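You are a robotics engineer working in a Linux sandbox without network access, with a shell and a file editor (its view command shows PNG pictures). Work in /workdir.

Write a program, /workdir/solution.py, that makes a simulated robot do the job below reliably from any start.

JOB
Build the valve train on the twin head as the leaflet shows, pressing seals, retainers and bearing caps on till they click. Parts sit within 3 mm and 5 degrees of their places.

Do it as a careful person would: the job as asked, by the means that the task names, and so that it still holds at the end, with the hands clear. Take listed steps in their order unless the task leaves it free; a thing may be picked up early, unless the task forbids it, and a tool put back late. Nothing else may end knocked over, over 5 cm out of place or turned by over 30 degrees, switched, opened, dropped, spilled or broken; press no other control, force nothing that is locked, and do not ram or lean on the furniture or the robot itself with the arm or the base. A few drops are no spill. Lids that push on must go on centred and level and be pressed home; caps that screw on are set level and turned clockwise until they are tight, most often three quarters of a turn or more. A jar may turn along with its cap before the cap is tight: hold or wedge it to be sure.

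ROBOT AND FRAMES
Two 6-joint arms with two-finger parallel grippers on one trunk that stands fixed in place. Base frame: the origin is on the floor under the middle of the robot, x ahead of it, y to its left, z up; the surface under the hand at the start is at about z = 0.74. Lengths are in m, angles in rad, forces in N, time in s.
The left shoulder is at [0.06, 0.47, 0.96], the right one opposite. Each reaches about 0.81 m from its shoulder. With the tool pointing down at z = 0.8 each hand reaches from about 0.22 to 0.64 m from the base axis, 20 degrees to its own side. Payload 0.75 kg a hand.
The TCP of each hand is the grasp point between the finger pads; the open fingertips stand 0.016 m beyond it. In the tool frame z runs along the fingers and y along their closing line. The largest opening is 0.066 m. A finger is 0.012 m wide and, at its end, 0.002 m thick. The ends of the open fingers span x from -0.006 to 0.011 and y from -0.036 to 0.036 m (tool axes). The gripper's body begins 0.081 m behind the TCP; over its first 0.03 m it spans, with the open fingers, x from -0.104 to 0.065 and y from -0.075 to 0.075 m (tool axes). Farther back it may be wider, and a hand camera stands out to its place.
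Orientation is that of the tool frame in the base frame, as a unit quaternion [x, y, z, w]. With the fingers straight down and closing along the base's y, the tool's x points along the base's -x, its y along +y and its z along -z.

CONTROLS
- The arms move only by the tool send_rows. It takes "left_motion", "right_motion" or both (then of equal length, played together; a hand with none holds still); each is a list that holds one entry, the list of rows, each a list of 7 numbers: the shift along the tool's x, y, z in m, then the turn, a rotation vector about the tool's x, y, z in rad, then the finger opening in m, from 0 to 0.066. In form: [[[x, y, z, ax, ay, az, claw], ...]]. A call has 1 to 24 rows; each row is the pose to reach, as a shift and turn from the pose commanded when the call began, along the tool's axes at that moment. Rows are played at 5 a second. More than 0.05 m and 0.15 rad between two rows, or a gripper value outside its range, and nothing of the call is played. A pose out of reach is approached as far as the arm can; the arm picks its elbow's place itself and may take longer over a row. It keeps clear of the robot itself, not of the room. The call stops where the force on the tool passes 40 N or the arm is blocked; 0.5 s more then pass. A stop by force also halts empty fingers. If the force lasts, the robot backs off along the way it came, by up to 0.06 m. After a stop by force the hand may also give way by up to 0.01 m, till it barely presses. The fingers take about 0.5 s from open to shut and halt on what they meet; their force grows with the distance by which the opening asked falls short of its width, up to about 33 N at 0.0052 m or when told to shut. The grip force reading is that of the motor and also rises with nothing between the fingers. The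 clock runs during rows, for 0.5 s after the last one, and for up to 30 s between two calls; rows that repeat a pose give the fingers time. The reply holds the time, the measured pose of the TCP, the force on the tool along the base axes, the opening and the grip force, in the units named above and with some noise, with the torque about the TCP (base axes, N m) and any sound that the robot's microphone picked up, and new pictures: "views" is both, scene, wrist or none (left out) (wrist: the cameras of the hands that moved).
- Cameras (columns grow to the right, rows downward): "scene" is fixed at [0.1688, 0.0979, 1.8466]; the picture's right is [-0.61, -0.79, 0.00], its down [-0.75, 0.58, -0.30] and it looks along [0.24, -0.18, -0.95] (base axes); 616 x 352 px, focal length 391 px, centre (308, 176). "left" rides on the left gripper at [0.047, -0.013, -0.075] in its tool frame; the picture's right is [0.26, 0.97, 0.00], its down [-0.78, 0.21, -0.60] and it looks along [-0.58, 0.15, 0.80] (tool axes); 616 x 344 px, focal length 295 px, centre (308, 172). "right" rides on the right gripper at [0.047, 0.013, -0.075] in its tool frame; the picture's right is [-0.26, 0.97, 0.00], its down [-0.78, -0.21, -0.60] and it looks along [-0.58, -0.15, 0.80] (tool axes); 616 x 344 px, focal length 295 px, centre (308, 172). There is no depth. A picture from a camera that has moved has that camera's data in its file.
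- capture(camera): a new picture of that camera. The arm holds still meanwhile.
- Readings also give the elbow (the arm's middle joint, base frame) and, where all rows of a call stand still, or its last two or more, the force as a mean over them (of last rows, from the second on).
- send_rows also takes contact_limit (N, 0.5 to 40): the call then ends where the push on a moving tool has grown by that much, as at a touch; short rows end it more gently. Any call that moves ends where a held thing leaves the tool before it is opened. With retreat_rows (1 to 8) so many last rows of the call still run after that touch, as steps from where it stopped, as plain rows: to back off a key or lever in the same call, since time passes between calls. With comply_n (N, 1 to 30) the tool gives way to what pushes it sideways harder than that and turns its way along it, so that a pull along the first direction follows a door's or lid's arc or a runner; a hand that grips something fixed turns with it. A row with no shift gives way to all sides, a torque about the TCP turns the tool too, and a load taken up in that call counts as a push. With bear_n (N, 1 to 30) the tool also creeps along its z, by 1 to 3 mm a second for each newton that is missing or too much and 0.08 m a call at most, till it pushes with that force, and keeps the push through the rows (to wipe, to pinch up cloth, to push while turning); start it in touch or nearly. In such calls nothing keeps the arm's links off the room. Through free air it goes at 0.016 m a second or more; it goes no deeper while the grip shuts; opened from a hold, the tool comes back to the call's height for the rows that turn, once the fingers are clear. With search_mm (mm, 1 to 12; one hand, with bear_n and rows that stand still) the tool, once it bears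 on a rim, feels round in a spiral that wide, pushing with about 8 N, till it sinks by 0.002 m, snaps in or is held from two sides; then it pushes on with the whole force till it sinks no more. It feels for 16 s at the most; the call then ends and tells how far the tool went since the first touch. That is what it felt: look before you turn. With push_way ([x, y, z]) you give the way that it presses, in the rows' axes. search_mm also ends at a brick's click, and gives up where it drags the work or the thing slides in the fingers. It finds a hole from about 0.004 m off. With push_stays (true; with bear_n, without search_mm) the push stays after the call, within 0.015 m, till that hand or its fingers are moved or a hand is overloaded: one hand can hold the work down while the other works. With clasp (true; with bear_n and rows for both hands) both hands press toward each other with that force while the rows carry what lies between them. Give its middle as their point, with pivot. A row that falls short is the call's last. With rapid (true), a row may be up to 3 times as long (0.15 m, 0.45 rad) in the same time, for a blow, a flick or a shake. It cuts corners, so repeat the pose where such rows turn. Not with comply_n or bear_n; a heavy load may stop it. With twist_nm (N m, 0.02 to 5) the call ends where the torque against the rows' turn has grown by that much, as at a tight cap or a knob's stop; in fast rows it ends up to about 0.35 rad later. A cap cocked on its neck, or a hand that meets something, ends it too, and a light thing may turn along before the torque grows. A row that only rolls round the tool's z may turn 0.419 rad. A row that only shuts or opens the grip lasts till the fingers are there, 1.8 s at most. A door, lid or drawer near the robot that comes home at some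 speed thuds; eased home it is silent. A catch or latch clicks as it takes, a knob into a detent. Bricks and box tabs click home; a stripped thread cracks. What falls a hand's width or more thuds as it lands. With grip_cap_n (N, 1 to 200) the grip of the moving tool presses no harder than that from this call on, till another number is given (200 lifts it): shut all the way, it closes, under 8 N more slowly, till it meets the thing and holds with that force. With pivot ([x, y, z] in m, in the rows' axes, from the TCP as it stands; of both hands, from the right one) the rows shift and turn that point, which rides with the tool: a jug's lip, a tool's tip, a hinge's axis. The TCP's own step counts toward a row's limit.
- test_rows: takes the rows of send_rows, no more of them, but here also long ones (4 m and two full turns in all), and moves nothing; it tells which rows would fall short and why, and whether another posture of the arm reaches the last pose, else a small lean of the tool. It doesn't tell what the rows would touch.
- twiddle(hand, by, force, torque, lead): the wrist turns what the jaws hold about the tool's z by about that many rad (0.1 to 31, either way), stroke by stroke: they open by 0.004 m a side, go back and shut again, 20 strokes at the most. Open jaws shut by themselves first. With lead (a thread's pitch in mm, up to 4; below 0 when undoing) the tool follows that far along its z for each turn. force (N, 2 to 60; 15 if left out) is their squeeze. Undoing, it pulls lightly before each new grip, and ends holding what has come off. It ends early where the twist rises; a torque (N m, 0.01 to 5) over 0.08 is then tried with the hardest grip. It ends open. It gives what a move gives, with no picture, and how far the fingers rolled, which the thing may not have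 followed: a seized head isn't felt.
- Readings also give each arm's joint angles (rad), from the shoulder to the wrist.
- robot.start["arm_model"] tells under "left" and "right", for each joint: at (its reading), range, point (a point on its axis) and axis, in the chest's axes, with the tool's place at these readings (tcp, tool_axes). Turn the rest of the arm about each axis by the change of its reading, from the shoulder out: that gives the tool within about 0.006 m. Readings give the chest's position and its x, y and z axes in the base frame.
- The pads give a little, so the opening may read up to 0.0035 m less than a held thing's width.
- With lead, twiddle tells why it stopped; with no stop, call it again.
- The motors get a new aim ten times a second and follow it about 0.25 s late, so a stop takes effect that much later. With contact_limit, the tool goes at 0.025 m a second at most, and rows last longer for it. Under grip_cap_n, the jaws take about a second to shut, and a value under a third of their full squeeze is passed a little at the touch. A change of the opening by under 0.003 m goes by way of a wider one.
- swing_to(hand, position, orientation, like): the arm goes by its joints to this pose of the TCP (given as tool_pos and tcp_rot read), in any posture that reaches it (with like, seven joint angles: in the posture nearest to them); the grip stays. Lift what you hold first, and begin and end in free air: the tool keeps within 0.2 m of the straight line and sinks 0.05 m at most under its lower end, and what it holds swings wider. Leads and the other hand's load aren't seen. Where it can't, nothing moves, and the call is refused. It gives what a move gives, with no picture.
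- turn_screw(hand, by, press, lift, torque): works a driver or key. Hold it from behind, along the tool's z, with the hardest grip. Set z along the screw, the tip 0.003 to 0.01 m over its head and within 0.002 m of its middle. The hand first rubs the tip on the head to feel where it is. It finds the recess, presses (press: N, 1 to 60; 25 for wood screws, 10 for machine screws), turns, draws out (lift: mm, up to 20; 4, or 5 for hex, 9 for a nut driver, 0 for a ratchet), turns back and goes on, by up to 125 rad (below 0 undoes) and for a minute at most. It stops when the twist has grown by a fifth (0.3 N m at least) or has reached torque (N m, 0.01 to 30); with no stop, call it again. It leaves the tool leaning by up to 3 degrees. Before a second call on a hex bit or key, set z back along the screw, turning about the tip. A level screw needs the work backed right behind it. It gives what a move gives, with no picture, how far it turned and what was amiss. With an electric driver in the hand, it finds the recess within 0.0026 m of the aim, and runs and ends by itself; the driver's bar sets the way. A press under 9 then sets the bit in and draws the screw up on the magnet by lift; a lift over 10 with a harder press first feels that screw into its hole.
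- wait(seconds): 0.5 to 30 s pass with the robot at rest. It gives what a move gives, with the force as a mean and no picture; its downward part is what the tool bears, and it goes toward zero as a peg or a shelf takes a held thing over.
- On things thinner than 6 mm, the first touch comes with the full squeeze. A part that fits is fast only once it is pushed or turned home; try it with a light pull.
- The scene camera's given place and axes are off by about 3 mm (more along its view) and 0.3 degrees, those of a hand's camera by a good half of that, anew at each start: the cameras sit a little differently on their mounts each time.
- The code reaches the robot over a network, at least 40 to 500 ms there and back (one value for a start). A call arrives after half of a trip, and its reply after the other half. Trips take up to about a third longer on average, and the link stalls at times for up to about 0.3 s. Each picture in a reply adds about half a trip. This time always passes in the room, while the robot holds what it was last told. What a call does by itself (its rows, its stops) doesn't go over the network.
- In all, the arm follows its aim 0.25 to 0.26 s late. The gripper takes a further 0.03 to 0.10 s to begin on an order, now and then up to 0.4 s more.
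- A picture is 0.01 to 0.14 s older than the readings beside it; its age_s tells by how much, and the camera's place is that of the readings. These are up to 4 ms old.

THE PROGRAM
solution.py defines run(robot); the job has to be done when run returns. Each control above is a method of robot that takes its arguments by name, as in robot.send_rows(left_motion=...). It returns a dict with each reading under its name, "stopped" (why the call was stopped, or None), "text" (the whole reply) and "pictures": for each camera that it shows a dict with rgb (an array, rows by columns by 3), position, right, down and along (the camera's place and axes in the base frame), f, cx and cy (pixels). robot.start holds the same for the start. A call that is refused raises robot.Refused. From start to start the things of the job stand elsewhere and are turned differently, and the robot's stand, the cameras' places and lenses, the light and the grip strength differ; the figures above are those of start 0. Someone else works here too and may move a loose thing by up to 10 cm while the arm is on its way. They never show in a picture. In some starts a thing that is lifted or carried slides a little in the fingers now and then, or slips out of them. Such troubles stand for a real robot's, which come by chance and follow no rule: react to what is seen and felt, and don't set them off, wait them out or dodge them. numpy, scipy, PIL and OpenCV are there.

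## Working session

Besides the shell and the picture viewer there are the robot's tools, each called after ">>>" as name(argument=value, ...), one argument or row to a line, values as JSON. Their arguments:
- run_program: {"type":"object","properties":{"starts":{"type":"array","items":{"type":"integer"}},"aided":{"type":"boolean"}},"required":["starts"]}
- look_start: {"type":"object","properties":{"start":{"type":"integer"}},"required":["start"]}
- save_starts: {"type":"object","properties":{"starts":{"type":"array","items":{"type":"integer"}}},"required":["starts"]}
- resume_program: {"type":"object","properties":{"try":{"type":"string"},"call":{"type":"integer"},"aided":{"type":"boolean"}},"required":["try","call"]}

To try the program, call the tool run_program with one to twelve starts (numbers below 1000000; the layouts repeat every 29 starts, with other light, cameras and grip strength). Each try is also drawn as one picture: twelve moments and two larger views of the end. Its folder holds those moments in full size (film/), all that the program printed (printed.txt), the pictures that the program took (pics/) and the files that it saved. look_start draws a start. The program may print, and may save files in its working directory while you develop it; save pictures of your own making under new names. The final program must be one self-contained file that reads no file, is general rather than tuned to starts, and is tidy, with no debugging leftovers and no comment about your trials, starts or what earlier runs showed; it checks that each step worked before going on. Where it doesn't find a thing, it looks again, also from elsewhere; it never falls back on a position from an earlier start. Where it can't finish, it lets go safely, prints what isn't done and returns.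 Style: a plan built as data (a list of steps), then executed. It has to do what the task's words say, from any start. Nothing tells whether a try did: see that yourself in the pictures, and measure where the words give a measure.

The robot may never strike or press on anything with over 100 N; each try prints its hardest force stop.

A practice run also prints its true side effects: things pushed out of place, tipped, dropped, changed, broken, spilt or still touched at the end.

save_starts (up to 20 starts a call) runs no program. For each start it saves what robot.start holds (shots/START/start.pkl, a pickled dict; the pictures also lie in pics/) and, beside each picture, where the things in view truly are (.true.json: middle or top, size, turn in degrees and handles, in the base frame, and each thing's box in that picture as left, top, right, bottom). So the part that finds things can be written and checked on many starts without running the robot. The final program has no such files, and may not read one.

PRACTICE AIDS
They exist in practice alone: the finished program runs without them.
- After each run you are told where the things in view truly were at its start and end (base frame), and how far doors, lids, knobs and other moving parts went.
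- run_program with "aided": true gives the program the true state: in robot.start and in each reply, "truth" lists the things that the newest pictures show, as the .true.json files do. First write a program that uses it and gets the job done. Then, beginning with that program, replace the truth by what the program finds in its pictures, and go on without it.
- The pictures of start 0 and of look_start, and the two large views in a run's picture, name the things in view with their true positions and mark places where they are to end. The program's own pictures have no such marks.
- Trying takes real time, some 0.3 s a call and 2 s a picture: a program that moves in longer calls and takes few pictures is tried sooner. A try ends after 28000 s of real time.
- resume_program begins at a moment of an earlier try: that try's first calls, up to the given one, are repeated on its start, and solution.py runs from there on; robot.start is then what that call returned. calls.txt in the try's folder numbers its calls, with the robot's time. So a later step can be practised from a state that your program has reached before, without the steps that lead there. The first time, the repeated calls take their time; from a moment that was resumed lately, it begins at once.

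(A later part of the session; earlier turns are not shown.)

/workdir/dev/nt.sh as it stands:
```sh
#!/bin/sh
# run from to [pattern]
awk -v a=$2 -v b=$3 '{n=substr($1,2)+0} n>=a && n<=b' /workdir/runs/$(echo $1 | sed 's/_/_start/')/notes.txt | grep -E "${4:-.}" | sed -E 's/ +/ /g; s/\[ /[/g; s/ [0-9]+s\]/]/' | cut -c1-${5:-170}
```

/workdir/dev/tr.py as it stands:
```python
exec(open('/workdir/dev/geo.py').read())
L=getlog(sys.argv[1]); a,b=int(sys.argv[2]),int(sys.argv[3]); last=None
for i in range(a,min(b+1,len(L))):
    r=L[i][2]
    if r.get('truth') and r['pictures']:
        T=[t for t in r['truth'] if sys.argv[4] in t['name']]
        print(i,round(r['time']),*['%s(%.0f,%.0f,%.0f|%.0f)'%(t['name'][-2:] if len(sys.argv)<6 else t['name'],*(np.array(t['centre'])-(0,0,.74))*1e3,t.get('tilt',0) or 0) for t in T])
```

>>> run_program(
  starts=[214,215,216,217,218,219,220,221,222,223,224,225],
  aided=true,
)

```text
start 214: the program ran to its end; ended at 2941 s after 1158 calls; force stops 0; side effects: vt spring1 on the floor; picture: runs/025_start214/film.png
truly, at the start (base frame, m): blue valve spring middle [0.535, 0.164, 0.764], turned 33.0 degrees; bucket tappet middle [0.474, 0.381, 0.756], turned -136.0 degrees; blue valve spring middle [0.399, 0.427, 0.758], turned 22.0 degrees; bucket tappet middle [0.392, 0.187, 0.758], turned -8.0 degrees; blue valve spring middle [0.626, 0.241, 0.758], turned -148.0 degrees; bucket tappet middle [0.592, 0.05, 0.752], turned -68.0 degrees; blue valve spring middle [0.375, -0.041, 0.758], turned 119.0 degrees; bucket tappet middle [0.643, 0.324, 0.752], turned -105.0 degrees; cam housing middle [0.339, -0.311, 0.764], turned -70.0 degrees; camshaft middle [0.566, -0.428, 0.756], turned 73.0 degrees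; stem seal middle [0.534, 0.357, 0.752], turned 61.0 degrees; spring retainer middle [0.622, 0.12, 0.745], turned -160.0 degrees; stem seal middle [0.333, 0.389, 0.747], turned -7.0 degrees; spring retainer middle [0.333, 0.076, 0.745], turned -168.0 degrees; stem seal middle [0.577, 0.092, 0.746], turned 17.0 degrees; spring retainer middle [0.344, 0.293, 0.751], turned 44.0 degrees
truly, at the end (base frame, m): bucket tappet middle [0.475, -0.113, 0.838], turned 177.0 degrees; bucket tappet middle [0.475, 0.013, 0.838], turned -7.0 degrees; bucket tappet middle [0.475, -0.029, 0.838], turned -97.0 degrees; bucket tappet middle [0.474, -0.071, 0.838], turned -157.0 degrees; cam housing middle [0.475, -0.05, 0.846], turned 90.0 degrees; camshaft middle [0.833, -0.619, 0.757], turned 35.0 degrees; bearing cap middle [0.565, -0.282, 0.749], turned 83.0 degrees; bearing cap middle [0.356, -0.151, 0.749], turned 28.0 degrees; camshaft rest middle [0.424, -0.349, 0.755], turned -99.0 degrees; kitting board middle [0.445, 0.25, 0.743], turned -90.0 degrees
stem seal: it has slipped out of the fingers
Done: press the four stem seals on, green side up, till they click
valve spring: it has slipped out of the fingers
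valve spring: it is not where it was seen
GAVEUP valve spring
Done: set the four valve springs over the stems
spring retainer: it has slipped out of the fingers
Done: press the four spring retainers on till they click
Done: set the cam housing on its dowels
tappet: it has slipped out of the fingers
tappet: it has slipped out of the fingers
Done: put the four tappets in, closed side up
camshaft: it has slipped out of the fingers
camshaft: it has slipped out of the fingers
camshaft: it does not go into its seat
camshaft: it does not go into its seat
camshaft: it does not go into its seat
camshaft: it does not go into its seat
camshaft: it does not go into its seat
camshaft: it does not go into its seat
camshaft: it does not go into its seat
camshaft: it has slipped out of the fingers
camshaft: it does not go into its seat
camshaft: it does not go into its seat
camshaft: it has slipped out of the fingers
GAVEUP camshaft
Giving up: hack
Not done: lay the camshaft in, its sprocket at the label's end
Not done: press the two bearing caps on till they click

start 215: the program ran to its end; ended at 1523 s after 810 calls; force stops 0; side effects: none; picture: runs/025_start215/film.png
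truly, at the start (base frame, m): blue valve spring middle [0.399, 0.129, 0.764], turned 98.0 degrees; bucket tappet middle [0.633, 0.049, 0.752], turned -167.0 degrees; blue valve spring middle [0.699, 0.139, 0.758], turned 0.0 degrees; bucket tappet middle [0.606, 0.272, 0.752], turned -36.0 degrees; blue valve spring middle [0.578, -0.126, 0.758], turned -93.0 degrees; bucket tappet middle [0.465, 0.327, 0.752], turned -127.0 degrees; blue valve spring middle [0.582, -0.175, 0.758], turned -44.0 degrees; bucket tappet middle [0.553, 0.017, 0.752], turned -82.0 degrees; cam housing middle [0.358, -0.312, 0.764], turned -86.0 degrees; camshaft middle [0.442, -0.43, 0.77], turned -90.0 degrees; stem seal middle [0.326, -0.126, 0.746], turned 164.0 degrees; spring retainer middle [0.292, 0.183, 0.751], turned 49.0 degrees; stem seal middle [0.291, 0.338, 0.746], turned -143.0 degrees; spring retainer middle [0.295, 0.249, 0.751], turned -47.0 degrees; spring retainer middle [0.434, 0.218, 0.751], turned -46.0 degrees; stem seal middle [0.358, 0.002, 0.746], turned 175.0 degrees
truly, at the end (base frame, m): blue valve spring middle [0.475, -0.087, 0.82], turned 98.0 degrees; bucket tappet middle [0.475, -0.129, 0.838], turned -114.0 degrees; blue valve spring middle [0.475, -0.213, 0.82], turned -42.0 degrees; bucket tappet middle [0.475, -0.213, 0.838], turned -97.0 degrees; cam housing middle [0.475, -0.15, 0.846], turned -90.0 degrees; camshaft middle [0.475, -0.154, 0.863], turned -90.0 degrees; stem seal middle [0.475, -0.087, 0.812], turned -150.0 degrees; stem seal middle [0.475, -0.213, 0.812], turned -126.0 degrees; spring retainer middle [0.475, -0.213, 0.841], turned -106.0 degrees; bearing cap middle [0.475, -0.248, 0.872], turned -90.0 degrees; bearing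 cap middle [0.475, -0.052, 0.872], turned -90.0 degrees; camshaft rest middle [0.439, -0.425, 0.755], turned -90.0 degrees; kitting board middle [0.42, 0.176, 0.743], turned -89.0 degrees
stem seal: it has slipped out of the fingers
Done: press the four stem seals on, green side up, till they click
valve spring: it has slipped out of the fingers
Done: set the four valve springs over the stems
spring retainer: it has slipped out of the fingers
Done: press the four spring retainers on till they click
Done: set the cam housing on its dowels
tappet: it has slipped out of the fingers
Done: put the four tappets in, closed side up
camshaft: it is not home in its seat
camshaft: it is not home in its seat
Done: lay the camshaft in, its sprocket at the label's end
bearing cap: it has slipped out of the fingers
Done: press the two bearing caps on till they click

start 216: the program ran to its end; ended at 1355 s after 701 calls; force stops 0; side effects: none; picture: runs/025_start216/film.png
truly, at the start (base frame, m): blue valve spring middle [0.339, 0.373, 0.764], turned 85.0 degrees; bucket tappet middle [0.477, 0.402, 0.758], turned 12.0 degrees; blue valve spring middle [0.462, 0.149, 0.758], turned 0.0 degrees; bucket tappet middle [0.623, 0.128, 0.752], turned -166.0 degrees; blue valve spring middle [0.355, -0.083, 0.758], turned -33.0 degrees; bucket tappet middle [0.324, 0.47, 0.752], turned 10.0 degrees; blue valve spring middle [0.434, 0.336, 0.764], turned -42.0 degrees; bucket tappet middle [0.557, 0.271, 0.758], turned 75.0 degrees; cam housing middle [0.328, -0.265, 0.764], turned 79.0 degrees; camshaft middle [0.475, -0.281, 0.77], turned -116.0 degrees; stem seal middle [0.608, 0.323, 0.746], turned 28.0 degrees; spring retainer middle [0.523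, 0.19, 0.751], turned 11.0 degrees; stem seal middle [0.627, 0.2, 0.746], turned 28.0 degrees; spring retainer middle [0.596, 0.459, 0.745], turned -26.0 degrees; stem seal middle [0.562, -0.047, 0.746], turned -113.0 degrees; spring retainer middle [0.321, 0.009, 0.745], turned -45.0 degrees
truly, at the end (base frame, m): bucket tappet middle [0.475, -0.063, 0.839], turned 162.0 degrees; bucket tappet middle [0.475, 0.021, 0.838], turned -141.0 degrees; bucket tappet middle [0.475, -0.021, 0.838], turned 57.0 degrees; cam housing middle [0.475, 0.0, 0.846], turned 90.0 degrees; camshaft middle [0.475, -0.006, 0.863], turned -90.0 degrees; bearing cap middle [0.475, -0.098, 0.872], turned -89.0 degrees; bearing cap middle [0.475, 0.098, 0.872], turned -90.0 degrees; kitting board middle [0.445, 0.3, 0.743], turned -90.0 degrees; camshaft rest middle [0.475, -0.277, 0.755], turned -116.0 degrees
stem seal: it has slipped out of the fingers
Done: press the four stem seals on, green side up, till they click
valve spring: it has slipped out of the fingers
Done: set the four valve springs over the stems
spring retainer: it has slipped out of the fingers
Done: press the four spring retainers on till they click
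cam housing: it has slipped out of the fingers
Done: set the cam housing on its dowels
tappet: it has slipped out of the fingers
Done: put the four tappets in, closed side up
Done: lay the camshaft in, its sprocket at the label's end
bearing cap: it has slipped out of the fingers
Done: press the two bearing caps on till they click

start 217: the program ran to its end; ended at 1231 s after 613 calls; force stops 0; side effects: none; picture: runs/025_start217/film.png
truly, at the start (base frame, m): blue valve spring middle [0.41, 0.344, 0.764], turned 139.0 degrees; bucket tappet middle [0.587, 0.173, 0.752], turned -131.0 degrees; blue valve spring middle [0.233, 0.384, 0.758], turned -18.0 degrees; bucket tappet middle [0.298, 0.534, 0.752], turned 41.0 degrees; blue valve spring middle [0.294, 0.114, 0.758], turned 164.0 degrees; bucket tappet middle [0.323, 0.318, 0.758], turned -175.0 degrees; blue valve spring middle [0.462, 0.305, 0.764], turned 92.0 degrees; bucket tappet middle [0.597, 0.258, 0.752], turned -88.0 degrees; cam housing middle [0.295, -0.309, 0.764], turned -102.0 degrees; camshaft middle [0.575, -0.268, 0.756], turned -3.0 degrees; spring retainer middle [0.624, 0.356, 0.745], turned -60.0 degrees; stem seal middle [0.473, 0.455, 0.746], turned 122.0 degrees; spring retainer middle [0.243, 0.18, 0.745], turned 156.0 degrees; stem seal middle [0.536, 0.315, 0.752], turned -35.0 degrees; spring retainer middle [0.286, -0.077, 0.745], turned 16.0 degrees; spring retainer middle [0.276, -0.014, 0.745], turned 147.0 degrees
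truly, at the end (base frame, m): bucket tappet middle [0.425, -0.063, 0.838], turned -161.0 degrees; bucket tappet middle [0.425, -0.021, 0.838], turned -124.0 degrees; cam housing middle [0.425, 0.0, 0.846], turned 90.0 degrees; camshaft middle [0.425, -0.004, 0.863], turned -90.0 degrees; bearing cap middle [0.425, 0.098, 0.872], turned 89.0 degrees; bearing cap middle [0.425, -0.098, 0.872], turned -90.0 degrees; camshaft rest middle [0.395, -0.3, 0.755], turned -90.0 degrees; kitting board middle [0.41, 0.298, 0.743], turned -91.0 degrees
stem seal: it has gone from under the fingers
stem seal: it has slipped out of the fingers
GAVEUP stem seal
Done: press the four stem seals on, green side up, till they click
valve spring: it has slipped out of the fingers
Done: set the four valve springs over the stems
spring retainer: it has slipped out of the fingers
Done: press the four spring retainers on till they click
Done: set the cam housing on its dowels
tappet: it has slipped out of the fingers
Done: put the four tappets in, closed side up
camshaft: it has slipped out of the fingers
Done: lay the camshaft in, its sprocket at the label's end
bearing cap: it has slipped out of the fingers
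Done: press the two bearing caps on till they click

start 218: the program ran to its end; ended at 1767 s after 829 calls; force stops 0; side effects: none; picture: runs/025_start218/film.png
truly, at the start (base frame, m): blue valve spring middle [0.365, 0.116, 0.758], turned -102.0 degrees; bucket tappet middle [0.585, 0.43, 0.755], turned -44.0 degrees; blue valve spring middle [0.593, 0.118, 0.758], turned 152.0 degrees; bucket tappet middle [0.285, 0.141, 0.752], turned 131.0 degrees; blue valve spring middle [0.316, 0.384, 0.764], turned 91.0 degrees; bucket tappet middle [0.496, 0.492, 0.752], turned -86.0 degrees; blue valve spring middle [0.588, -0.091, 0.758], turned -144.0 degrees; bucket tappet middle [0.357, -0.039, 0.752], turned -105.0 degrees; cam housing middle [0.358, -0.351, 0.764], turned -96.0 degrees; camshaft middle [0.516, -0.291, 0.756], turned -94.0 degrees; stem seal middle [0.567, 0.29, 0.752], turned 49.0 degrees; spring retainer middle [0.53, 0.219, 0.751], turned 20.0 degrees; stem seal middle [0.302, -0.035, 0.746], turned -165.0 degrees; spring retainer middle [0.32, 0.296, 0.751], turned -108.0 degrees; stem seal middle [0.527, 0.259, 0.752], turned 175.0 degrees; spring retainer middle [0.505, 0.167, 0.748], turned -107.0 degrees
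truly, at the end (base frame, m): bucket tappet middle [0.475, 0.021, 0.838], turned -97.0 degrees; bucket tappet middle [0.475, -0.021, 0.838], turned -2.0 degrees; bucket tappet middle [0.475, -0.063, 0.838], turned 5.0 degrees; cam housing middle [0.475, 0.0, 0.846], turned -90.0 degrees; camshaft middle [0.475, -0.005, 0.863], turned -90.0 degrees; bearing cap middle [0.475, 0.098, 0.872], turned -91.0 degrees; bearing cap middle [0.475, -0.098, 0.872], turned 90.0 degrees; kitting board middle [0.445, 0.3, 0.743], turned -90.0 degrees; camshaft rest middle [0.445, -0.3, 0.755], turned -90.0 degrees
stem seal: it is not where it was seen
stem seal: it has slipped out of the fingers
stem seal: it is not where it was seen
Done: press the four stem seals on, green side up, till they click
valve spring: it has slipped out of the fingers
Done: set the four valve springs over the stems
spring retainer: it has slipped out of the fingers
Done: press the four spring retainers on till they click
Done: set the cam housing on its dowels
tappet: it has slipped out of the fingers
tappet: it has slipped out of the fingers
tappet: it is not where it was seen
Done: put the four tappets in, closed side up
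Done: lay the camshaft in, its sprocket at the label's end
bearing cap: it has slipped out of the fingers
Done: press the two bearing caps on till they click

start 219: the program ran to its end; ended at 1669 s after 797 calls; force stops 0; side effects: none; picture: runs/025_start219/film.png
truly, at the start (base frame, m): blue valve spring middle [0.32, 0.385, 0.764], turned -177.0 degrees; bucket tappet middle [0.469, 0.585, 0.752], turned 97.0 degrees; blue valve spring middle [0.422, 0.35, 0.764], turned 69.0 degrees; bucket tappet middle [0.208, 0.381, 0.752], turned -160.0 degrees; blue valve spring middle [0.311, 0.23, 0.758], turned -85.0 degrees; bucket tappet middle [0.645, 0.286, 0.752], turned 57.0 degrees; blue valve spring middle [0.517, 0.333, 0.764], turned 130.0 degrees; bucket tappet middle [0.497, 0.401, 0.758], turned 18.0 degrees; cam housing middle [0.272, -0.326, 0.764], turned 91.0 degrees; camshaft middle [0.388, -0.204, 0.77], turned -87.0 degrees; stem seal middle [0.261, 0.506, 0.752], turned 151.0 degrees; spring retainer middle [0.541, 0.258, 0.745], turned 166.0 degrees; stem seal middle [0.554, 0.193, 0.746], turned -159.0 degrees; spring retainer middle [0.26, 0.17, 0.745], turned 29.0 degrees; stem seal middle [0.37, 0.604, 0.746], turned -92.0 degrees; spring retainer middle [0.668, 0.418, 0.745], turned -54.0 degrees
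truly, at the end (base frame, m): bucket tappet middle [0.425, 0.037, 0.838], turned 124.0 degrees; bucket tappet middle [0.425, 0.079, 0.838], turned 27.0 degrees; bucket tappet middle [0.425, 0.121, 0.838], turned -12.0 degrees; cam housing middle [0.425, 0.1, 0.846], turned -90.0 degrees; camshaft middle [0.425, 0.095, 0.863], turned -90.0 degrees; bearing cap middle [0.425, 0.198, 0.872], turned -90.0 degrees; bearing cap middle [0.425, 0.002, 0.872], turned 90.0 degrees; kitting board middle [0.395, 0.4, 0.743], turned -90.0 degrees; camshaft rest middle [0.386, -0.2, 0.755], turned -87.0 degrees
stem seal: it has slipped out of the fingers
Done: press the four stem seals on, green side up, till they click
valve spring: it has slipped out of the fingers
Done: set the four valve springs over the stems
spring retainer: it has slipped out of the fingers
Done: press the four spring retainers on till they click
cam housing: it has slipped out of the fingers
Done: set the cam housing on its dowels
tappet: it has slipped out of the fingers
tappet: it has slipped out of the fingers
tappet: the fingers met something on their way down
tappet: it is not where it was seen
Done: put the four tappets in, closed side up
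Done: lay the camshaft in, its sprocket at the label's end
bearing cap: it has slipped out of the fingers
bearing cap: it has slipped out of the fingers
bearing cap: it has slipped out of the fingers
bearing cap: it has slipped out of the fingers
Done: press the two bearing caps on till they click

start 220: the program ran to its end; ended at 2165 s after 929 calls; force stops 0; side effects: none; picture: runs/025_start220/film.png
truly, at the start (base frame, m): blue valve spring middle [0.589, 0.113, 0.758], turned 53.0 degrees; bucket tappet middle [0.308, 0.499, 0.752], turned -10.0 degrees; blue valve spring middle [0.525, 0.127, 0.758], turned -153.0 degrees; bucket tappet middle [0.302, 0.107, 0.752], turned -111.0 degrees; blue valve spring middle [0.227, 0.364, 0.758], turned 77.0 degrees; bucket tappet middle [0.265, 0.177, 0.756], turned 86.0 degrees; blue valve spring middle [0.27, 0.281, 0.764], turned 137.0 degrees; bucket tappet middle [0.264, 0.039, 0.752], turned 120.0 degrees; cam housing middle [0.305, -0.281, 0.764], turned -91.0 degrees; camshaft middle [0.601, -0.403, 0.756], turned 111.0 degrees; stem seal middle [0.336, -0.021, 0.746], turned -118.0 degrees; spring retainer middle [0.255, 0.469, 0.745], turned 92.0 degrees; stem seal middle [0.699, 0.269, 0.746], turned 128.0 degrees; spring retainer middle [0.523, 0.062, 0.745], turned 144.0 degrees; stem seal middle [0.527, 0.148, 0.746], turned -15.0 degrees; spring retainer middle [0.297, -0.019, 0.745], turned -8.0 degrees
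truly, at the end (base frame, m): bucket tappet middle [0.425, 0.063, 0.839], turned -116.0 degrees; bucket tappet middle [0.425, 0.021, 0.838], turned -94.0 degrees; bucket tappet middle [0.424, -0.021, 0.839], turned -180.0 degrees; bucket tappet middle [0.425, -0.063, 0.838], turned 118.0 degrees; cam housing middle [0.425, 0.0, 0.846], turned 90.0 degrees; camshaft middle [0.302, 0.001, 0.762], turned -90.0 degrees; bearing cap middle [0.573, -0.117, 0.749], turned 48.0 degrees; bearing cap middle [0.288, -0.081, 0.749], turned 103.0 degrees; kitting board middle [0.395, 0.3, 0.743], turned -90.0 degrees; camshaft rest middle [0.374, -0.275, 0.755], turned -83.0 degrees
stem seal: it has slipped out of the fingers
Done: press the four stem seals on, green side up, till they click
valve spring: it has slipped out of the fingers
Done: set the four valve springs over the stems
spring retainer: it has slipped out of the fingers
Done: press the four spring retainers on till they click
Done: set the cam housing on its dowels
tappet: it has slipped out of the fingers
Done: put the four tappets in, closed side up
camshaft: it has slipped out of the fingers
camshaft: it does not go into its seat
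camshaft: it does not go into its seat
camshaft: it does not go into its seat
camshaft: it does not go into its seat
camshaft: it does not go into its seat
camshaft: it does not go into its seat
camshaft: it does not go into its seat
GAVEUP camshaft
Giving up: hack
Not done: lay the camshaft in, its sprocket at the label's end
Not done: press the two bearing caps on till they click

start 221: the program ran to its end; ended at 2448 s after 859 calls; force stops 0; side effects: none; picture: runs/025_start221/film.png
truly, at the start (base frame, m): blue valve spring middle [0.474, 0.497, 0.752], turned -178.0 degrees; bucket tappet middle [0.432, 0.545, 0.752], turned 164.0 degrees; blue valve spring middle [0.318, 0.095, 0.758], turned -85.0 degrees; bucket tappet middle [0.229, 0.274, 0.752], turned 160.0 degrees; blue valve spring middle [0.601, 0.131, 0.758], turned -46.0 degrees; bucket tappet middle [0.7, 0.3, 0.752], turned 173.0 degrees; blue valve spring middle [0.334, 0.018, 0.758], turned -83.0 degrees; bucket tappet middle [0.529, 0.286, 0.758], turned -2.0 degrees; cam housing middle [0.298, -0.266, 0.764], turned -74.0 degrees; camshaft middle [0.541, -0.187, 0.756], turned -77.0 degrees; stem seal middle [0.245, 0.323, 0.747], turned 89.0 degrees; spring retainer middle [0.299, 0.247, 0.751], turned 90.0 degrees; stem seal middle [0.37, 0.236, 0.752], turned -116.0 degrees; spring retainer middle [0.303, 0.546, 0.745], turned 134.0 degrees; stem seal middle [0.266, 0.358, 0.752], turned 89.0 degrees; spring retainer middle [0.282, 0.426, 0.751], turned 57.0 degrees
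truly, at the end (base frame, m): bucket tappet middle [0.532, 0.015, 0.755], turned -37.0 degrees; cam housing middle [0.424, 0.05, 0.848], turned -90.0 degrees; camshaft middle [0.424, 0.046, 0.865], turned -90.0 degrees; bearing cap middle [0.424, -0.047, 0.876], turned 90.0 degrees; bearing cap middle [0.424, 0.149, 0.873], turned 89.0 degrees; kitting board middle [0.4, 0.351, 0.743], turned -90.0 degrees; camshaft rest middle [0.395, -0.25, 0.755], turned -90.0 degrees
stem seal: it has slipped out of the fingers
Done: press the four stem seals on, green side up, till they click
valve spring: it has slipped out of the fingers
Done: set the four valve springs over the stems
spring retainer: it has slipped out of the fingers
GAVEUP spring retainer
Done: press the four spring retainers on till they click
Done: set the cam housing on its dowels
tappet: it is not where it was seen
tappet: it has slipped out of the fingers
bearing cap: the fingers did not close on it
tappet: the fingers did not close on it
tappet: it is not where it was seen
tappet: it is not where it was seen
tappet: the fingers met something on their way down
tappet: it is not where it was seen
tappet: the fingers did not close on it
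tappet: it is not where it was seen
tappet: it is not where it was seen
GAVEUP tappet
Done: put the four tappets in, closed side up
Done: lay the camshaft in, its sprocket at the label's end
Done: press the two bearing caps on till they click

start 222: the program ran to its end; ended at 1295 s after 638 calls; force stops 0; side effects: none; picture: runs/025_start222/film.png
truly, at the start (base frame, m): blue valve spring middle [0.385, 0.391, 0.758], turned -137.0 degrees; bucket tappet middle [0.231, 0.251, 0.752], turned 90.0 degrees; blue valve spring middle [0.284, 0.008, 0.758], turned 25.0 degrees; bucket tappet middle [0.505, 0.092, 0.758], turned -26.0 degrees; blue valve spring middle [0.324, 0.374, 0.758], turned 83.0 degrees; bucket tappet middle [0.554, -0.115, 0.752], turned -142.0 degrees; blue valve spring middle [0.263, 0.412, 0.758], turned -95.0 degrees; bucket tappet middle [0.335, 0.035, 0.752], turned -161.0 degrees; cam housing middle [0.333, -0.444, 0.764], turned 87.0 degrees; camshaft middle [0.436, -0.447, 0.77], turned -79.0 degrees; stem seal middle [0.23, 0.168, 0.746], turned -118.0 degrees; spring retainer middle [0.344, -0.021, 0.745], turned -144.0 degrees; stem seal middle [0.331, 0.123, 0.752], turned 94.0 degrees; spring retainer middle [0.576, 0.32, 0.745], turned 24.0 degrees; stem seal middle [0.231, 0.104, 0.746], turned 137.0 degrees; spring retainer middle [0.412, 0.265, 0.751], turned 78.0 degrees
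truly, at the end (base frame, m): bucket tappet middle [0.425, -0.037, 0.838], turned 155.0 degrees; bucket tappet middle [0.425, -0.079, 0.838], turned -56.0 degrees; bucket tappet middle [0.425, -0.121, 0.838], turned -128.0 degrees; bucket tappet middle [0.425, -0.163, 0.838], turned -115.0 degrees; cam housing middle [0.425, -0.1, 0.846], turned -90.0 degrees; camshaft middle [0.425, -0.106, 0.863], turned -90.0 degrees; bearing cap middle [0.425, -0.002, 0.872], turned 90.0 degrees; bearing cap middle [0.425, -0.198, 0.872], turned -90.0 degrees; camshaft rest middle [0.43, -0.443, 0.755], turned -79.0 degrees; kitting board middle [0.395, 0.2, 0.743], turned -90.0 degrees
stem seal: it has slipped out of the fingers
Done: press the four stem seals on, green side up, till they click
valve spring: it has slipped out of the fingers
Done: set the four valve springs over the stems
spring retainer: it has slipped out of the fingers
Done: press the four spring retainers on till they click
cam housing: it has slipped out of the fingers
Done: set the cam housing on its dowels
tappet: it has slipped out of the fingers
Done: put the four tappets in, closed side up
Done: lay the camshaft in, its sprocket at the label's end
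bearing cap: it has slipped out of the fingers
Done: press the two bearing caps on till they click

start 223: the program ran to its end; ended at 1403 s after 729 calls; force stops 0; side effects: none; picture: runs/025_start223/film.png
truly, at the start (base frame, m): blue valve spring middle [0.365, 0.412, 0.764], turned -127.0 degrees; bucket tappet middle [0.54, 0.251, 0.758], turned -52.0 degrees; blue valve spring middle [0.26, 0.472, 0.758], turned 152.0 degrees; bucket tappet middle [0.523, 0.125, 0.752], turned -19.0 degrees; blue valve spring middle [0.601, 0.196, 0.758], turned -88.0 degrees; bucket tappet middle [0.563, 0.019, 0.752], turned 111.0 degrees; blue valve spring middle [0.321, -0.094, 0.758], turned 13.0 degrees; bucket tappet middle [0.399, 0.534, 0.752], turned 18.0 degrees; cam housing middle [0.259, -0.331, 0.764], turned -81.0 degrees; camshaft middle [0.407, -0.272, 0.77], turned -65.0 degrees; stem seal middle [0.472, 0.494, 0.746], turned -176.0 degrees; spring retainer middle [0.322, -0.03, 0.745], turned 117.0 degrees; stem seal middle [0.581, 0.367, 0.746], turned 117.0 degrees; stem seal middle [0.569, 0.09, 0.746], turned 82.0 degrees; spring retainer middle [0.316, 0.386, 0.751], turned -155.0 degrees; bearing cap middle [0.581, -0.073, 0.749], turned 29.0 degrees
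truly, at the end (base frame, m): bucket tappet middle [0.425, -0.021, 0.838], turned -76.0 degrees; bucket tappet middle [0.425, -0.063, 0.838], turned 95.0 degrees; bucket tappet middle [0.425, 0.021, 0.838], turned -43.0 degrees; cam housing middle [0.425, 0.0, 0.846], turned 90.0 degrees; camshaft middle [0.425, -0.006, 0.863], turned -90.0 degrees; bearing cap middle [0.425, -0.098, 0.872], turned 90.0 degrees; bearing cap middle [0.425, 0.098, 0.872], turned 89.0 degrees; kitting board middle [0.411, 0.297, 0.743], turned -94.0 degrees; camshaft rest middle [0.401, -0.269, 0.755], turned -65.0 degrees
stem seal: it has slipped out of the fingers
Done: press the four stem seals on, green side up, till they click
valve spring: it has slipped out of the fingers
Done: set the four valve springs over the stems
spring retainer: it has slipped out of the fingers
Done: press the four spring retainers on till they click
Done: set the cam housing on its dowels
tappet: it has slipped out of the fingers
Done: put the four tappets in, closed side up
camshaft: it has slipped out of the fingers
Done: lay the camshaft in, its sprocket at the label's end
bearing cap: it has slipped out of the fingers
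Done: press the two bearing caps on till they click

start 224: the program ran to its end; ended at 1678 s after 838 calls; force stops 0; side effects: none; picture: runs/025_start224/film.png
truly, at the start (base frame, m): blue valve spring middle [0.509, 0.064, 0.758], turned 88.0 degrees; bucket tappet middle [0.285, 0.33, 0.758], turned -53.0 degrees; blue valve spring middle [0.529, 0.228, 0.758], turned 76.0 degrees; bucket tappet middle [0.456, 0.201, 0.758], turned -11.0 degrees; blue valve spring middle [0.559, 0.093, 0.758], turned -11.0 degrees; bucket tappet middle [0.511, 0.282, 0.752], turned -120.0 degrees; blue valve spring middle [0.213, -0.002, 0.758], turned -167.0 degrees; bucket tappet middle [0.522, -0.14, 0.752], turned -21.0 degrees; cam housing middle [0.25, -0.291, 0.764], turned -94.0 degrees; camshaft middle [0.39, -0.375, 0.77], turned -103.0 degrees; stem seal middle [0.246, 0.126, 0.752], turned 159.0 degrees; stem seal middle [0.357, 0.203, 0.752], turned 7.0 degrees; spring retainer middle [0.275, 0.033, 0.745], turned 11.0 degrees; stem seal middle [0.39, 0.383, 0.747], turned -6.0 degrees; spring retainer middle [0.367, 0.44, 0.745], turned -33.0 degrees; stem seal middle [0.382, 0.107, 0.747], turned -7.0 degrees
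truly, at the end (base frame, m): bucket tappet middle [0.375, -0.071, 0.838], turned 86.0 degrees; bucket tappet middle [0.375, -0.029, 0.838], turned -27.0 degrees; bucket tappet middle [0.375, 0.013, 0.838], turned -149.0 degrees; bucket tappet middle [0.375, -0.113, 0.839], turned 10.0 degrees; cam housing middle [0.375, -0.05, 0.846], turned -90.0 degrees; camshaft middle [0.375, -0.056, 0.863], turned -90.0 degrees; bearing cap middle [0.375, 0.048, 0.872], turned 91.0 degrees; bearing cap middle [0.375, -0.148, 0.872], turned -90.0 degrees; camshaft rest middle [0.389, -0.37, 0.755], turned -103.0 degrees; kitting board middle [0.349, 0.238, 0.743], turned -85.0 degrees
stem seal: it has slipped out of the fingers
Done: press the four stem seals on, green side up, till they click
valve spring: it has slipped out of the fingers
Done: set the four valve springs over the stems
spring retainer: it has slipped out of the fingers
Done: press the four spring retainers on till they click
cam housing: it has slipped out of the fingers
Done: set the cam housing on its dowels
tappet: it has slipped out of the fingers
tappet: it has slipped out of the fingers
Done: put the four tappets in, closed side up
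Done: lay the camshaft in, its sprocket at the label's end
bearing cap: it has slipped out of the fingers
bearing cap: it is not where it was seen
Done: press the two bearing caps on till they click

start 225: the program ran to its end; ended at 1361 s after 691 calls; force stops 0; side effects: none; picture: runs/025_start225/film.png
truly, at the start (base frame, m): blue valve spring middle [0.495, 0.206, 0.764], turned -145.0 degrees; bucket tappet middle [0.477, 0.075, 0.756], turned -98.0 degrees; blue valve spring middle [0.305, 0.305, 0.764], turned -31.0 degrees; bucket tappet middle [0.248, 0.406, 0.752], turned 119.0 degrees; blue valve spring middle [0.351, 0.126, 0.764], turned 56.0 degrees; bucket tappet middle [0.594, 0.122, 0.752], turned -118.0 degrees; blue valve spring middle [0.311, -0.04, 0.758], turned 90.0 degrees; bucket tappet middle [0.242, 0.131, 0.756], turned -158.0 degrees; cam housing middle [0.293, -0.411, 0.764], turned -101.0 degrees; camshaft middle [0.344, -0.255, 0.756], turned -180.0 degrees; stem seal middle [0.533, 0.362, 0.746], turned 103.0 degrees; spring retainer middle [0.254, 0.005, 0.745], turned -166.0 degrees; stem seal middle [0.366, 0.231, 0.752], turned 175.0 degrees; spring retainer middle [0.332, 0.022, 0.745], turned 20.0 degrees; stem seal middle [0.289, -0.142, 0.746], turned -91.0 degrees; spring retainer middle [0.563, -0.12, 0.745], turned 79.0 degrees
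truly, at the end (base frame, m): bucket tappet middle [0.426, -0.121, 0.839], turned 45.0 degrees; bucket tappet middle [0.425, -0.079, 0.838], turned -148.0 degrees; bucket tappet middle [0.425, -0.163, 0.838], turned 123.0 degrees; cam housing middle [0.425, -0.1, 0.846], turned 90.0 degrees; camshaft middle [0.425, -0.105, 0.863], turned -90.0 degrees; bearing cap middle [0.425, -0.002, 0.872], turned 89.0 degrees; bearing cap middle [0.425, -0.198, 0.872], turned 90.0 degrees; camshaft rest middle [0.395, -0.4, 0.755], turned -90.0 degrees; kitting board middle [0.383, 0.209, 0.743], turned -90.0 degrees
stem seal: it has slipped out of the fingers
Done: press the four stem seals on, green side up, till they click
valve spring: it has slipped out of the fingers
Done: set the four valve springs over the stems
spring retainer: it has slipped out of the fingers
Done: press the four spring retainers on till they click
cam housing: it has slipped out of the fingers
Done: set the cam housing on its dowels
tappet: it is not where it was seen
tappet: it has slipped out of the fingers
Done: put the four tappets in, closed side up
Done: lay the camshaft in, its sprocket at the label's end
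bearing cap: it has slipped out of the fingers
Done: press the two bearing caps on till they click
```

```bash
cd /workdir; cp old/final_023.py solution.py; for s in 214 215 217 220 221; do echo "=== $s"; grep -E "DROP|ASTRAY|MISHAP|GAVEUP|== camshaft" runs/025_start$s/notes.txt | sed -E 's/ +/ /g' | cut -c1-150; done
```

```text
=== 214
[69 149s] DROP 4 5 [329.8 402.6 65.6]
[74 155s] ASTRAY it has slipped out of the fingers
[266 481s] DROP 16 20 [512.4 36.4 166.9]
[271 487s] ASTRAY it has slipped out of the fingers
[329 781s] ASTRAY it is not where it was seen
[344 852s] GAVEUP valve spring 
[381 907s] DROP 5 8 [494.9 106.3 142.9]
[386 913s] ASTRAY it has slipped out of the fingers
[509 1111s] ASTRAY it has slipped out of the fingers
[518 1132s] DROP 4 5 [465.7 389.2 86.3]
[523 1137s] ASTRAY it has slipped out of the fingers
[644 1365s] == camshaft right cost 1.57 tilt 13.0 0.54(566,-424,18|3) to [ 0. 0. 123.7]
[655 1397s] DROP 4 5 [ 518.4 -425.1 76.3]
[660 1403s] ASTRAY it has slipped out of the fingers
[664 1420s] == camshaft right cost 0.69 tilt 13.0 0.61(519,-419,21|2) to [ 0. 0. 123.7]
[678 1469s] ASTRAY it has slipped out of the fingers
[682 1487s] == camshaft right cost 0.69 tilt 13.0 0.58(490,-412,19|3) to [ 0. 0. 123.7]
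[727 1618s] MISHAP it does not go into its seat
[727 1618s] == camshaft right cost 3.15 tilt 13.0 0.57(490,-412,19|3) to [ 0. 0. 123.7]
[775 1761s] MISHAP it does not go into its seat
[775 1761s] == camshaft right cost 5.61 tilt 13.0 0.55(490,-412,19|3) to [ 0. 0. 123.7]
[821 1887s] MISHAP it does not go into its seat
[821 1887s] == camshaft right cost 8.0 tilt 13.0 0.58(490,-412,19|3) to [ 0. 0. 123.7]
[866 2022s] MISHAP it does not go into its seat
[866 2022s] == camshaft right cost 10.38 tilt 26.0 0.67(490,-412,19|3) to [ 0. 0. 123.7]
[914 2167s] MISHAP it does not go into its seat
[914 2167s] == camshaft right cost 12.69 tilt 26.0 0.59(490,-412,19|3) to [ 0. 0. 123.7]
[958 2285s] MISHAP it does not go into its seat
[958 2285s] == camshaft right cost 14.71 tilt 32.0 0.63(490,-412,19|3) to [ 0. 0. 123.7]
[1005 2427s] MISHAP it does not go into its seat
[1005 2427s] == camshaft right cost 16.63 tilt 13.0 0.65(490,-412,19|3) to [ 0. 0. 123.7]
[1018 2469s] ASTRAY it has slipped out of the fingers
[1021 2476s] == camshaft right cost 16.64 tilt 13.0 0.64(483,-412,21|2) to [ 0. 0. 123.7]
[1065 2619s] MISHAP it does not go into its seat
[1065 2619s] == camshaft right cost 18.57 tilt 32.0 0.56(483,-412,21|2) to [ 0. 0. 123.7]
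[1109 2741s] MISHAP it does not go into its seat
[1109 2741s] == camshaft right cost 20.48 tilt 13.0 0.61(483,-412,21|2) to [ 0. 0. 123.7]
[1122 2777s] ASTRAY it has slipped out of the fingers
[1153 2888s] == camshaft right cost 23.32 tilt 13.0 0.15(248,-574,16|3) to [ 0. 0. 123.7]
[1157 2931s] GAVEUP camshaft 
=== 215
[42 106s] DROP 6 9 [ 422.7 -169.4 170.1]
[47 112s] ASTRAY it has slipped out of the fingers
[232 405s] DROP 7 17 [567.8 21.5 160.6]
[237 411s] ASTRAY it has slipped out of the fingers
[290 500s] DROP 2 11 [294.7 182.6 134.4]
[295 506s] ASTRAY it has slipped out of the fingers
[491 832s] DROP 11 12 [337.5 -4.9 101.5]
[496 838s] ASTRAY it has slipped out of the fingers
[641 1097s] == camshaft right cost 0.43 tilt 4.0 0.64(445,-433,33|0) to [ 0. 0. 123.7]
[668 1168s] ASTRAY it is not home in its seat
[676 1209s] == camshaft right cost 1.36 tilt 13.0 0.62(479,-160,126|3) to [ 0. 0. 123.7]
[700 1280s] ASTRAY it is not home in its seat
[708 1322s] == camshaft right cost 1.37 tilt 13.0 0.62(479,-159,126|3) to [ 0. 0. 123.7]
[738 1399s] DROP 5 5 [ 617.9 -321.9 85.3]
[743 1405s] ASTRAY it has slipped out of the fingers
=== 217
[41 108s] ASTRAY it has gone from under the fingers
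[74 160s] DROP 7 8 [419.1 40.8 146.3]
[79 166s] ASTRAY it has slipped out of the fingers
[135 329s] GAVEUP stem seal 
[169 411s] DROP 9 11 [441.5 48.3 172.4]
[174 417s] ASTRAY it has slipped out of the fingers
[309 649s] DROP 4 5 [278.2 -17. 74.4]
[314 655s] ASTRAY it has slipped out of the fingers
[409 825s] DROP 3 5 [598.4 255.9 69.3]
[414 830s] ASTRAY it has slipped out of the fingers
[501 972s] == camshaft right cost 4.08 tilt 13.0 0.57(574,-270,17|2) to [ 0. 0. 123.7]
[513 1006s] DROP 6 6 [ 524.9 -366.2 94.1]
[518 1012s] ASTRAY it has slipped out of the fingers
[521 1027s] == camshaft right cost 2.64 tilt 13.0 0.52(529,-367,20|2) to [ 0. 0. 123.7]
[572 1149s] DROP 8 11 [463.1 71.2 207.8]
[577 1155s] ASTRAY it has slipped out of the fingers
=== 220
[75 160s] DROP 3 5 [692.5 268.1 61.8]
[80 167s] ASTRAY it has slipped out of the fingers
[242 445s] DROP 4 5 [582.1 112.3 89.3]
[247 451s] ASTRAY it has slipped out of the fingers
[377 676s] DROP 6 9 [516.5 62.3 102. ]
[382 682s] ASTRAY it has slipped out of the fingers
[521 929s] DROP 10 30 [395.6 419.7 227.4]
[526 935s] ASTRAY it has slipped out of the fingers
[567 1005s] == camshaft right cost 2.13 tilt 13.0 0.57(596,-402,18|3) to [ 0. 0. 123.7]
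[579 1042s] DROP 13 26 [ 525.4 -219.9 196.4]
[584 1048s] ASTRAY it has slipped out of the fingers
[587 1063s] == camshaft right cost 0.37 tilt 13.0 0.58(501,-243,19|3) to [ 0. 0. 123.7]
[631 1190s] MISHAP it does not go into its seat
[631 1190s] == camshaft right cost 2.79 tilt 13.0 0.59(501,-243,19|3) to [ 0. 0. 123.7]
[676 1344s] MISHAP it does not go into its seat
[676 1344s] == camshaft right cost 5.31 tilt 13.0 0.42(501,-243,19|3) to [ 0. 0. 123.7]
[719 1480s] MISHAP it does not go into its seat
[719 1480s] == camshaft right cost 1.25 tilt 13.0 0.41(501,-243,19|3) to [29.5 0.6 76. ]
[736 1540s] == camshaft left cost 0.8 tilt 13.0 0.47(295,0,20|0) to [ 0. 0. 123.7]
[779 1674s] MISHAP it does not go into its seat
[779 1674s] == camshaft left cost 3.27 tilt 13.0 0.37(295,0,20|0) to [ 0. 0. 123.7]
[820 1795s] MISHAP it does not go into its seat
[820 1795s] == camshaft left cost 5.7 tilt 20.0 0.51(295,0,20|0) to [ 0. 0. 123.7]
[862 1923s] MISHAP it does not go into its seat
[862 1923s] == camshaft left cost 8.17 tilt 13.0 0.49(295,0,20|0) to [ 0. 0. 123.7]
[900 2039s] MISHAP it does not go into its seat
[900 2039s] == camshaft right cost 8.42 tilt 13.0 0.51(295,0,20|0) to [ 0. 0. 123.7]
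[929 2165s] GAVEUP camshaft 
=== 221
[47 120s] DROP 3 4 [285.5 473.1 69.3]
[52 126s] ASTRAY it has slipped out of the fingers
[211 400s] DROP 5 8 [336.7 18.9 114.8]
[216 406s] ASTRAY it has slipped out of the fingers
[404 702s] DROP 22 24 [436.6 29.6 152. ]
[409 708s] ASTRAY it has slipped out of the fingers
[448 887s] GAVEUP spring retainer 
[540 1062s] ASTRAY it is not where it was seen
[549 1086s] DROP 18 23 [449.5 137.4 204.8]
[554 1092s] ASTRAY it has slipped out of the fingers
[589 1220s] ASTRAY the fingers did not close on it
[625 1410s] ASTRAY the fingers did not close on it
[645 1559s] ASTRAY it is not where it was seen
[649 1588s] == camshaft right cost 2.42 tilt 4.0 0.49(535,-187,19|3) to [28. 2.1 76. ]
[664 1659s] ASTRAY it is not where it was seen
[687 1754s] ASTRAY the fingers met something on their way down
[704 1867s] ASTRAY it is not where it was seen
[722 1934s] ASTRAY the fingers did not close on it
[769 2173s] ASTRAY it is not where it was seen
[786 2270s] ASTRAY it is not where it was seen
[795 2323s] GAVEUP tappet 
[795 2323s] == camshaft left cost 0.51 tilt 4.0 0.42(284,14,19|2) to [ 0. 0. 123.7]
```

```bash
cd /workdir; sh dev/nt.sh 025_220 587 631 . 150; python dev/tr.py 025_220 575 640 camsh | head -20
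```

```text
[587] spot 0.64(533,-402,20|0) -> 0.58(501,-243,19|3)
[587] == camshaft right cost 0.37 tilt 13.0 0.58(501,-243,19|3) to [0. 0. 123.7]
[587] travel right 0.0 29 38.0
[589] spot 0.58(501,-243,19|3) -> 0.51(500,-244,21|3)
[589] travel right 0.0 26 38.0
[591] spot 0.58(501,-243,19|3) -> 0.59(497,-245,21|5)
[591] change [-3.6 -1.3 1.6 -0.2 1.8 1.2]
[591] travel right 0.0 13 38.0
[592] mouth 0.61 223.86 0.55 [2.8 -0.1 -1.7 0.2 -1.1 -0. ]
[593] mouth 0.66 313.11 0.58 [-0.4 1.1 0.5 -0. 0.1 -0. ]
[597] at [0.3 0.3 0.3] [-3.3 -0.9 2.5]
[598] shut 15.5 [0.4 0.3 0.5]
[599] travel right 0.95 16 3.0
[600] hold 0.62 221.47 [0.3 0. -0. 0. -0.5 0.2]
[600] head 0.77 207.52 [-0.3 1.8 -4.3 0.1 0.7 -0.1]
[601] hold 0.62 222.08 [0.2 0.1 -0.3 -0. 0.1 -0. ]
[601] head 0.74 172.86 [-0.1 -1. 1.2 0.5 -0.1 -0.1]
[601] centre 11.76 [-3.5 -2.6] 4.36
[602] centre 14.46 [0.2 1.3] 1.31
[603] centre 13.57 [-0.6 0.3] 0.68
[604] centre 13.49 [-0. 0.] 0.08
[605] lower 8.99 [-0. -0.5 6.6] [1.4 2. 3.9]
[606] lower 2.1 [0.8 -0.4 6.4] [-2. -1.7 9. ]
[607] lower 1.89 [1.1 -0.5 6.3] [-3.4 -3.4 14.1]
[608] ! None the right tool went since the first touch: [-0.0024, -0.0029, -0.0007]
[608] felt [-1.3 -3. 5.8] [7.5 11.4 3.9]
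[611] travel right 0.0 1 1.48
[612] hold 0.63 207.27 [0. 0. -0.6 -0.1 3.8 -0.2]
[612] head 0.77 196.49 [-0.5 1.5 -3.2 -0.2 0.4 0. ]
[613] hold 0.63 211.89 [-0. -0.1 0.1 0. -1.3 0.1]
[613] head 0.73 174.27 [-0.6 -1.7 2.8 0.2 -0.5 -0.1]
[613] centre 7.85 [-1. -1.6] 2.01
[614] centre 8.14 [-1.8 -2.3] 3.29
[615] centre 14.64 [-0.6 -1. ] 1.24
[616] centre 15.89 [0.5 -0.2] 0.63
[618] lower 11.76 [-1.3 -1.9 8.8] [1.5 0.9 -2.6]
[619] lower 4.31 [0.1 -0.3 7.4] [-4.5 -7.9 3.8]
[620] lower 2.9 [0.9 0.5 7.1] [-5. -8.3 9. ]
[621] ! None the right tool went since the first touch: [-0.0006, -0.0027, -0.0016]
[621] felt [0.6 -2.2 5.9] [-3.5 -4.5 7.8]
[625] travel right 0.95 16 3.0
[626] hold 0.68 214.87 [0.2 0.1 -0.8 -0. 3.7 -0. ]
[628] set [-1.1 0.4 0.9] [-8. -5.1 9.7]
[631] MISHAP it does not go into its seat
[631] == camshaft right cost 2.79 tilt 13.0 0.59(501,-243,19|3) to [0. 0. 123.7]
[631] travel right 0.0 17 3.0Traceback (most recent call last):
  File "/workdir/dev/tr.py", line 2, in <module>
    L=getlog(sys.argv[1]); a,b=int(sys.argv[2]),int(sys.argv[3]); last=None
  File "<string>", line 64, in getlog
FileNotFoundError: [Errno 2] No such file or directory: '/workdir/runs/025_220/log.pks'
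```

```bash
cd /workdir; sh dev/nt.sh 025_215 641 738 "hold|head|release|confirm|lower|felt|swing|ASTRAY" 170; python dev/tr.py 025_215 660 740 camsh | head -30
```

```text
[641] head 0.76 868.23 [0.4 -0.1 -0.9 0.1 -0.1 -0.1]
[641] confirm 0.74 46.8 0.88 42.16 [[0.8 0.3 0.4]]
[652] hold 0.68 276.07 [0.2 -0. -0.3 0. 0.3 0.3]
[652] head 0.79 225.16 [-0.3 -1.8 0.5 -0.4 0.1 -0.2]
[653] hold 0.74 298.92 [0.1 0. -0.1 -0. 0.1 -0. ]
[653] head 0.8 234.88 [0.2 0.4 -0.4 -0.1 0. 0. ]
[658] lower 10.22 [-0.4 -1.5 5.4] [-0.2 -0.5 -3.4]
[659] lower 0.93 [-0.1 -1.4 2.4] [-1. -1.8 9.3]
[660] lower -1.5 [-0. -1.3 2.4] [-5.4 -4.2 10.5]
[661] lower -1.5 [0.2 -1.1 2.3] [-7.2 -6.5 17.6]
[661] release 2.33 -1.5 -4.01 4.01
[665] head 0.75 680.57 [0.1 0.1 -0.3 0.2 -0.3 0. ]
[665] confirm 0.6 380.97 6.05 42.95 [[-0.4 -2.8 0.5] [-0.9 -2.7 9.1]]
[666] head 0.69 521.63 [-0.7 0.2 -2.8 0.5 -0.1 -0.2]
[666] confirm 0.64 402.59 4.47 42.91 [[0.9 -3.9 1.7] [1.8 -3.7 12.1]]
[668] head 0.69 575.6 [0.3 -0.6 -1.4 -0.1 0.6 -0.1]
[668] confirm 0.54 324.43 8.07 43.66 [[0.2 -2.6 -0.5] [-0.6 -2.4 8.1]]
[668] ASTRAY it is not home in its seat
[673] head 0.74 671.37 [0.2 -0.2 -0.2 0. -0.4 0. ]
[673] confirm 0.58 374.82 6.05 43.18 [[-0.4 -2.9 0.3] [-1. -2.7 9.1]]
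[674] head 0.71 536.8 [-0.7 0.3 -2.9 0.5 -0.2 -0.2]
[674] confirm 0.64 389.29 4.34 43.06 [[0.9 -3.9 1.8] [1.9 -3.7 12. ]]
[676] head 0.7 586.14 [0.9 -0.1 -1.4 -0.1 0.4 -0.1]
[676] confirm 0.55 324.95 8.21 43.74 [[0.1 -2.6 -0.3] [-0.5 -2.4 8.3]]
[687] hold 0.69 259.46 [0.2 0. -0. -0. -0.4 -0. ]
[687] head 0.8 172.05 [-0.6 -2.1 0.3 -0.4 -0.1 -0.1]
[688] hold 0.69 259.65 [-0. -0. 0.1 -0. -0. -0. ]
[688] head 0.77 185.99 [-0.1 0.6 0.2 -0.2 -0.1 0. ]
[691] lower 11.88 [-1.2 -1.4 6.2] [-2.6 -1.1 -4.1]
[692] lower 1.67 [0.6 -0.9 2.2] [-1.3 -3.8 7.4]
[693] lower -1.5 [0.9 -0.8 2.1] [-0.6 -2.1 13.7]
[693] release 2.11 -1.5 0.02 -0.02
[697] head 0.74 668.1 [0.4 -0.4 -0.5 0.1 -0.3 -0. ]
[697] confirm 0.61 391.0 6.03 42.87 [[-0.4 -2.8 0.6] [-1.1 -2.7 9.2]]
[698] head 0.71 530.14 [-0.6 0.6 -2.9 0.6 -0.2 -0.3]
[698] confirm 0.63 391.73 4.56 43.05 [[0.9 -4. 1.9] [2. -3.9 12.5]]
[700] head 0.7 578.01 [0.5 -0.7 -1.4 -0.1 0.5 -0.2]
[700] confirm 0.56 332.88 8.25 43.82 [[0.1 -2.7 -0.3] [-0.6 -2.5 8.3]]
[700] ASTRAY it is not home in its seat
[705] head 0.74 669.66 [0.2 -0.3 -0.3 0. -0.4 -0.2]
[705] confirm 0.6 383.02 6.09 43.0 [[-0.4 -3. 0.6] [-1.1 -2.9 9.2]]
[706] head 0.71 536.38 [-0.4 0.3 -3.2 0.4 -0.2 -0.3]
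[706] confirm 0.64 388.55 4.42 42.91 [[0.9 -3.8 1.8] [1.7 -3.6 11.9]]
[708] head 0.7 574.54 [0.3 -0.1 -1.4 -0. 0.5 -0.1]
[708] confirm 0.56 334.29 8.22 43.93 [[0.1 -2.7 -0.5] [-0.4 -2.5 8.3]]
[719] hold 0.66 256.59 [-1. -0. 1.4 0. -0.8 0.2]
[719] head 0.82 173.88 [-0.2 -1.3 -0.5 -0.2 0.1 0. ]
[720] hold 0.67 253.75 [0.1 0. -0.2 -0. 0.1 -0. ]
[720] head 0.68 189.36 [0.2 -1.7 1.8 -0.4 -0.3 0.4]
[724] lower 9.33 [-1.7 -1.1 4.2] [-1.2 0. -1.5]
[725] lower -0.29 [-0.3 -1. 1.5] [1. -0.2 10.7]
[726] lower -1.5 [0.1 -0.5 1.4] [-0.7 -1.7 14.2]
[726] release 1.44 -1.5 0.56 -0.56
[730] head 0.73 673.57 [0. -0.3 -0.4 0. -0.3 -0. ]
[730] confirm 0.6 383.67 6.79 42.8 [[-0.3 -4.1 0.3] [-1. -3.9 9.1]]
[731] head 0.72 536.26 [-0.6 0.4 -3.1 0.5 -0.3 -0.3]
[731] confirm 0.35 208.77 1.34 42.75 [[-1. 0.2 0.8] [0.2 0.3 -1.3]]Traceback (most recent call last):
  File "/workdir/dev/tr.py", line 2, in <module>
    L=getlog(sys.argv[1]); a,b=int(sys.argv[2]),int(sys.argv[3]); last=None
  File "<string>", line 64, in getlog
FileNotFoundError: [Errno 2] No such file or directory: '/workdir/runs/025_215/log.pks'
```

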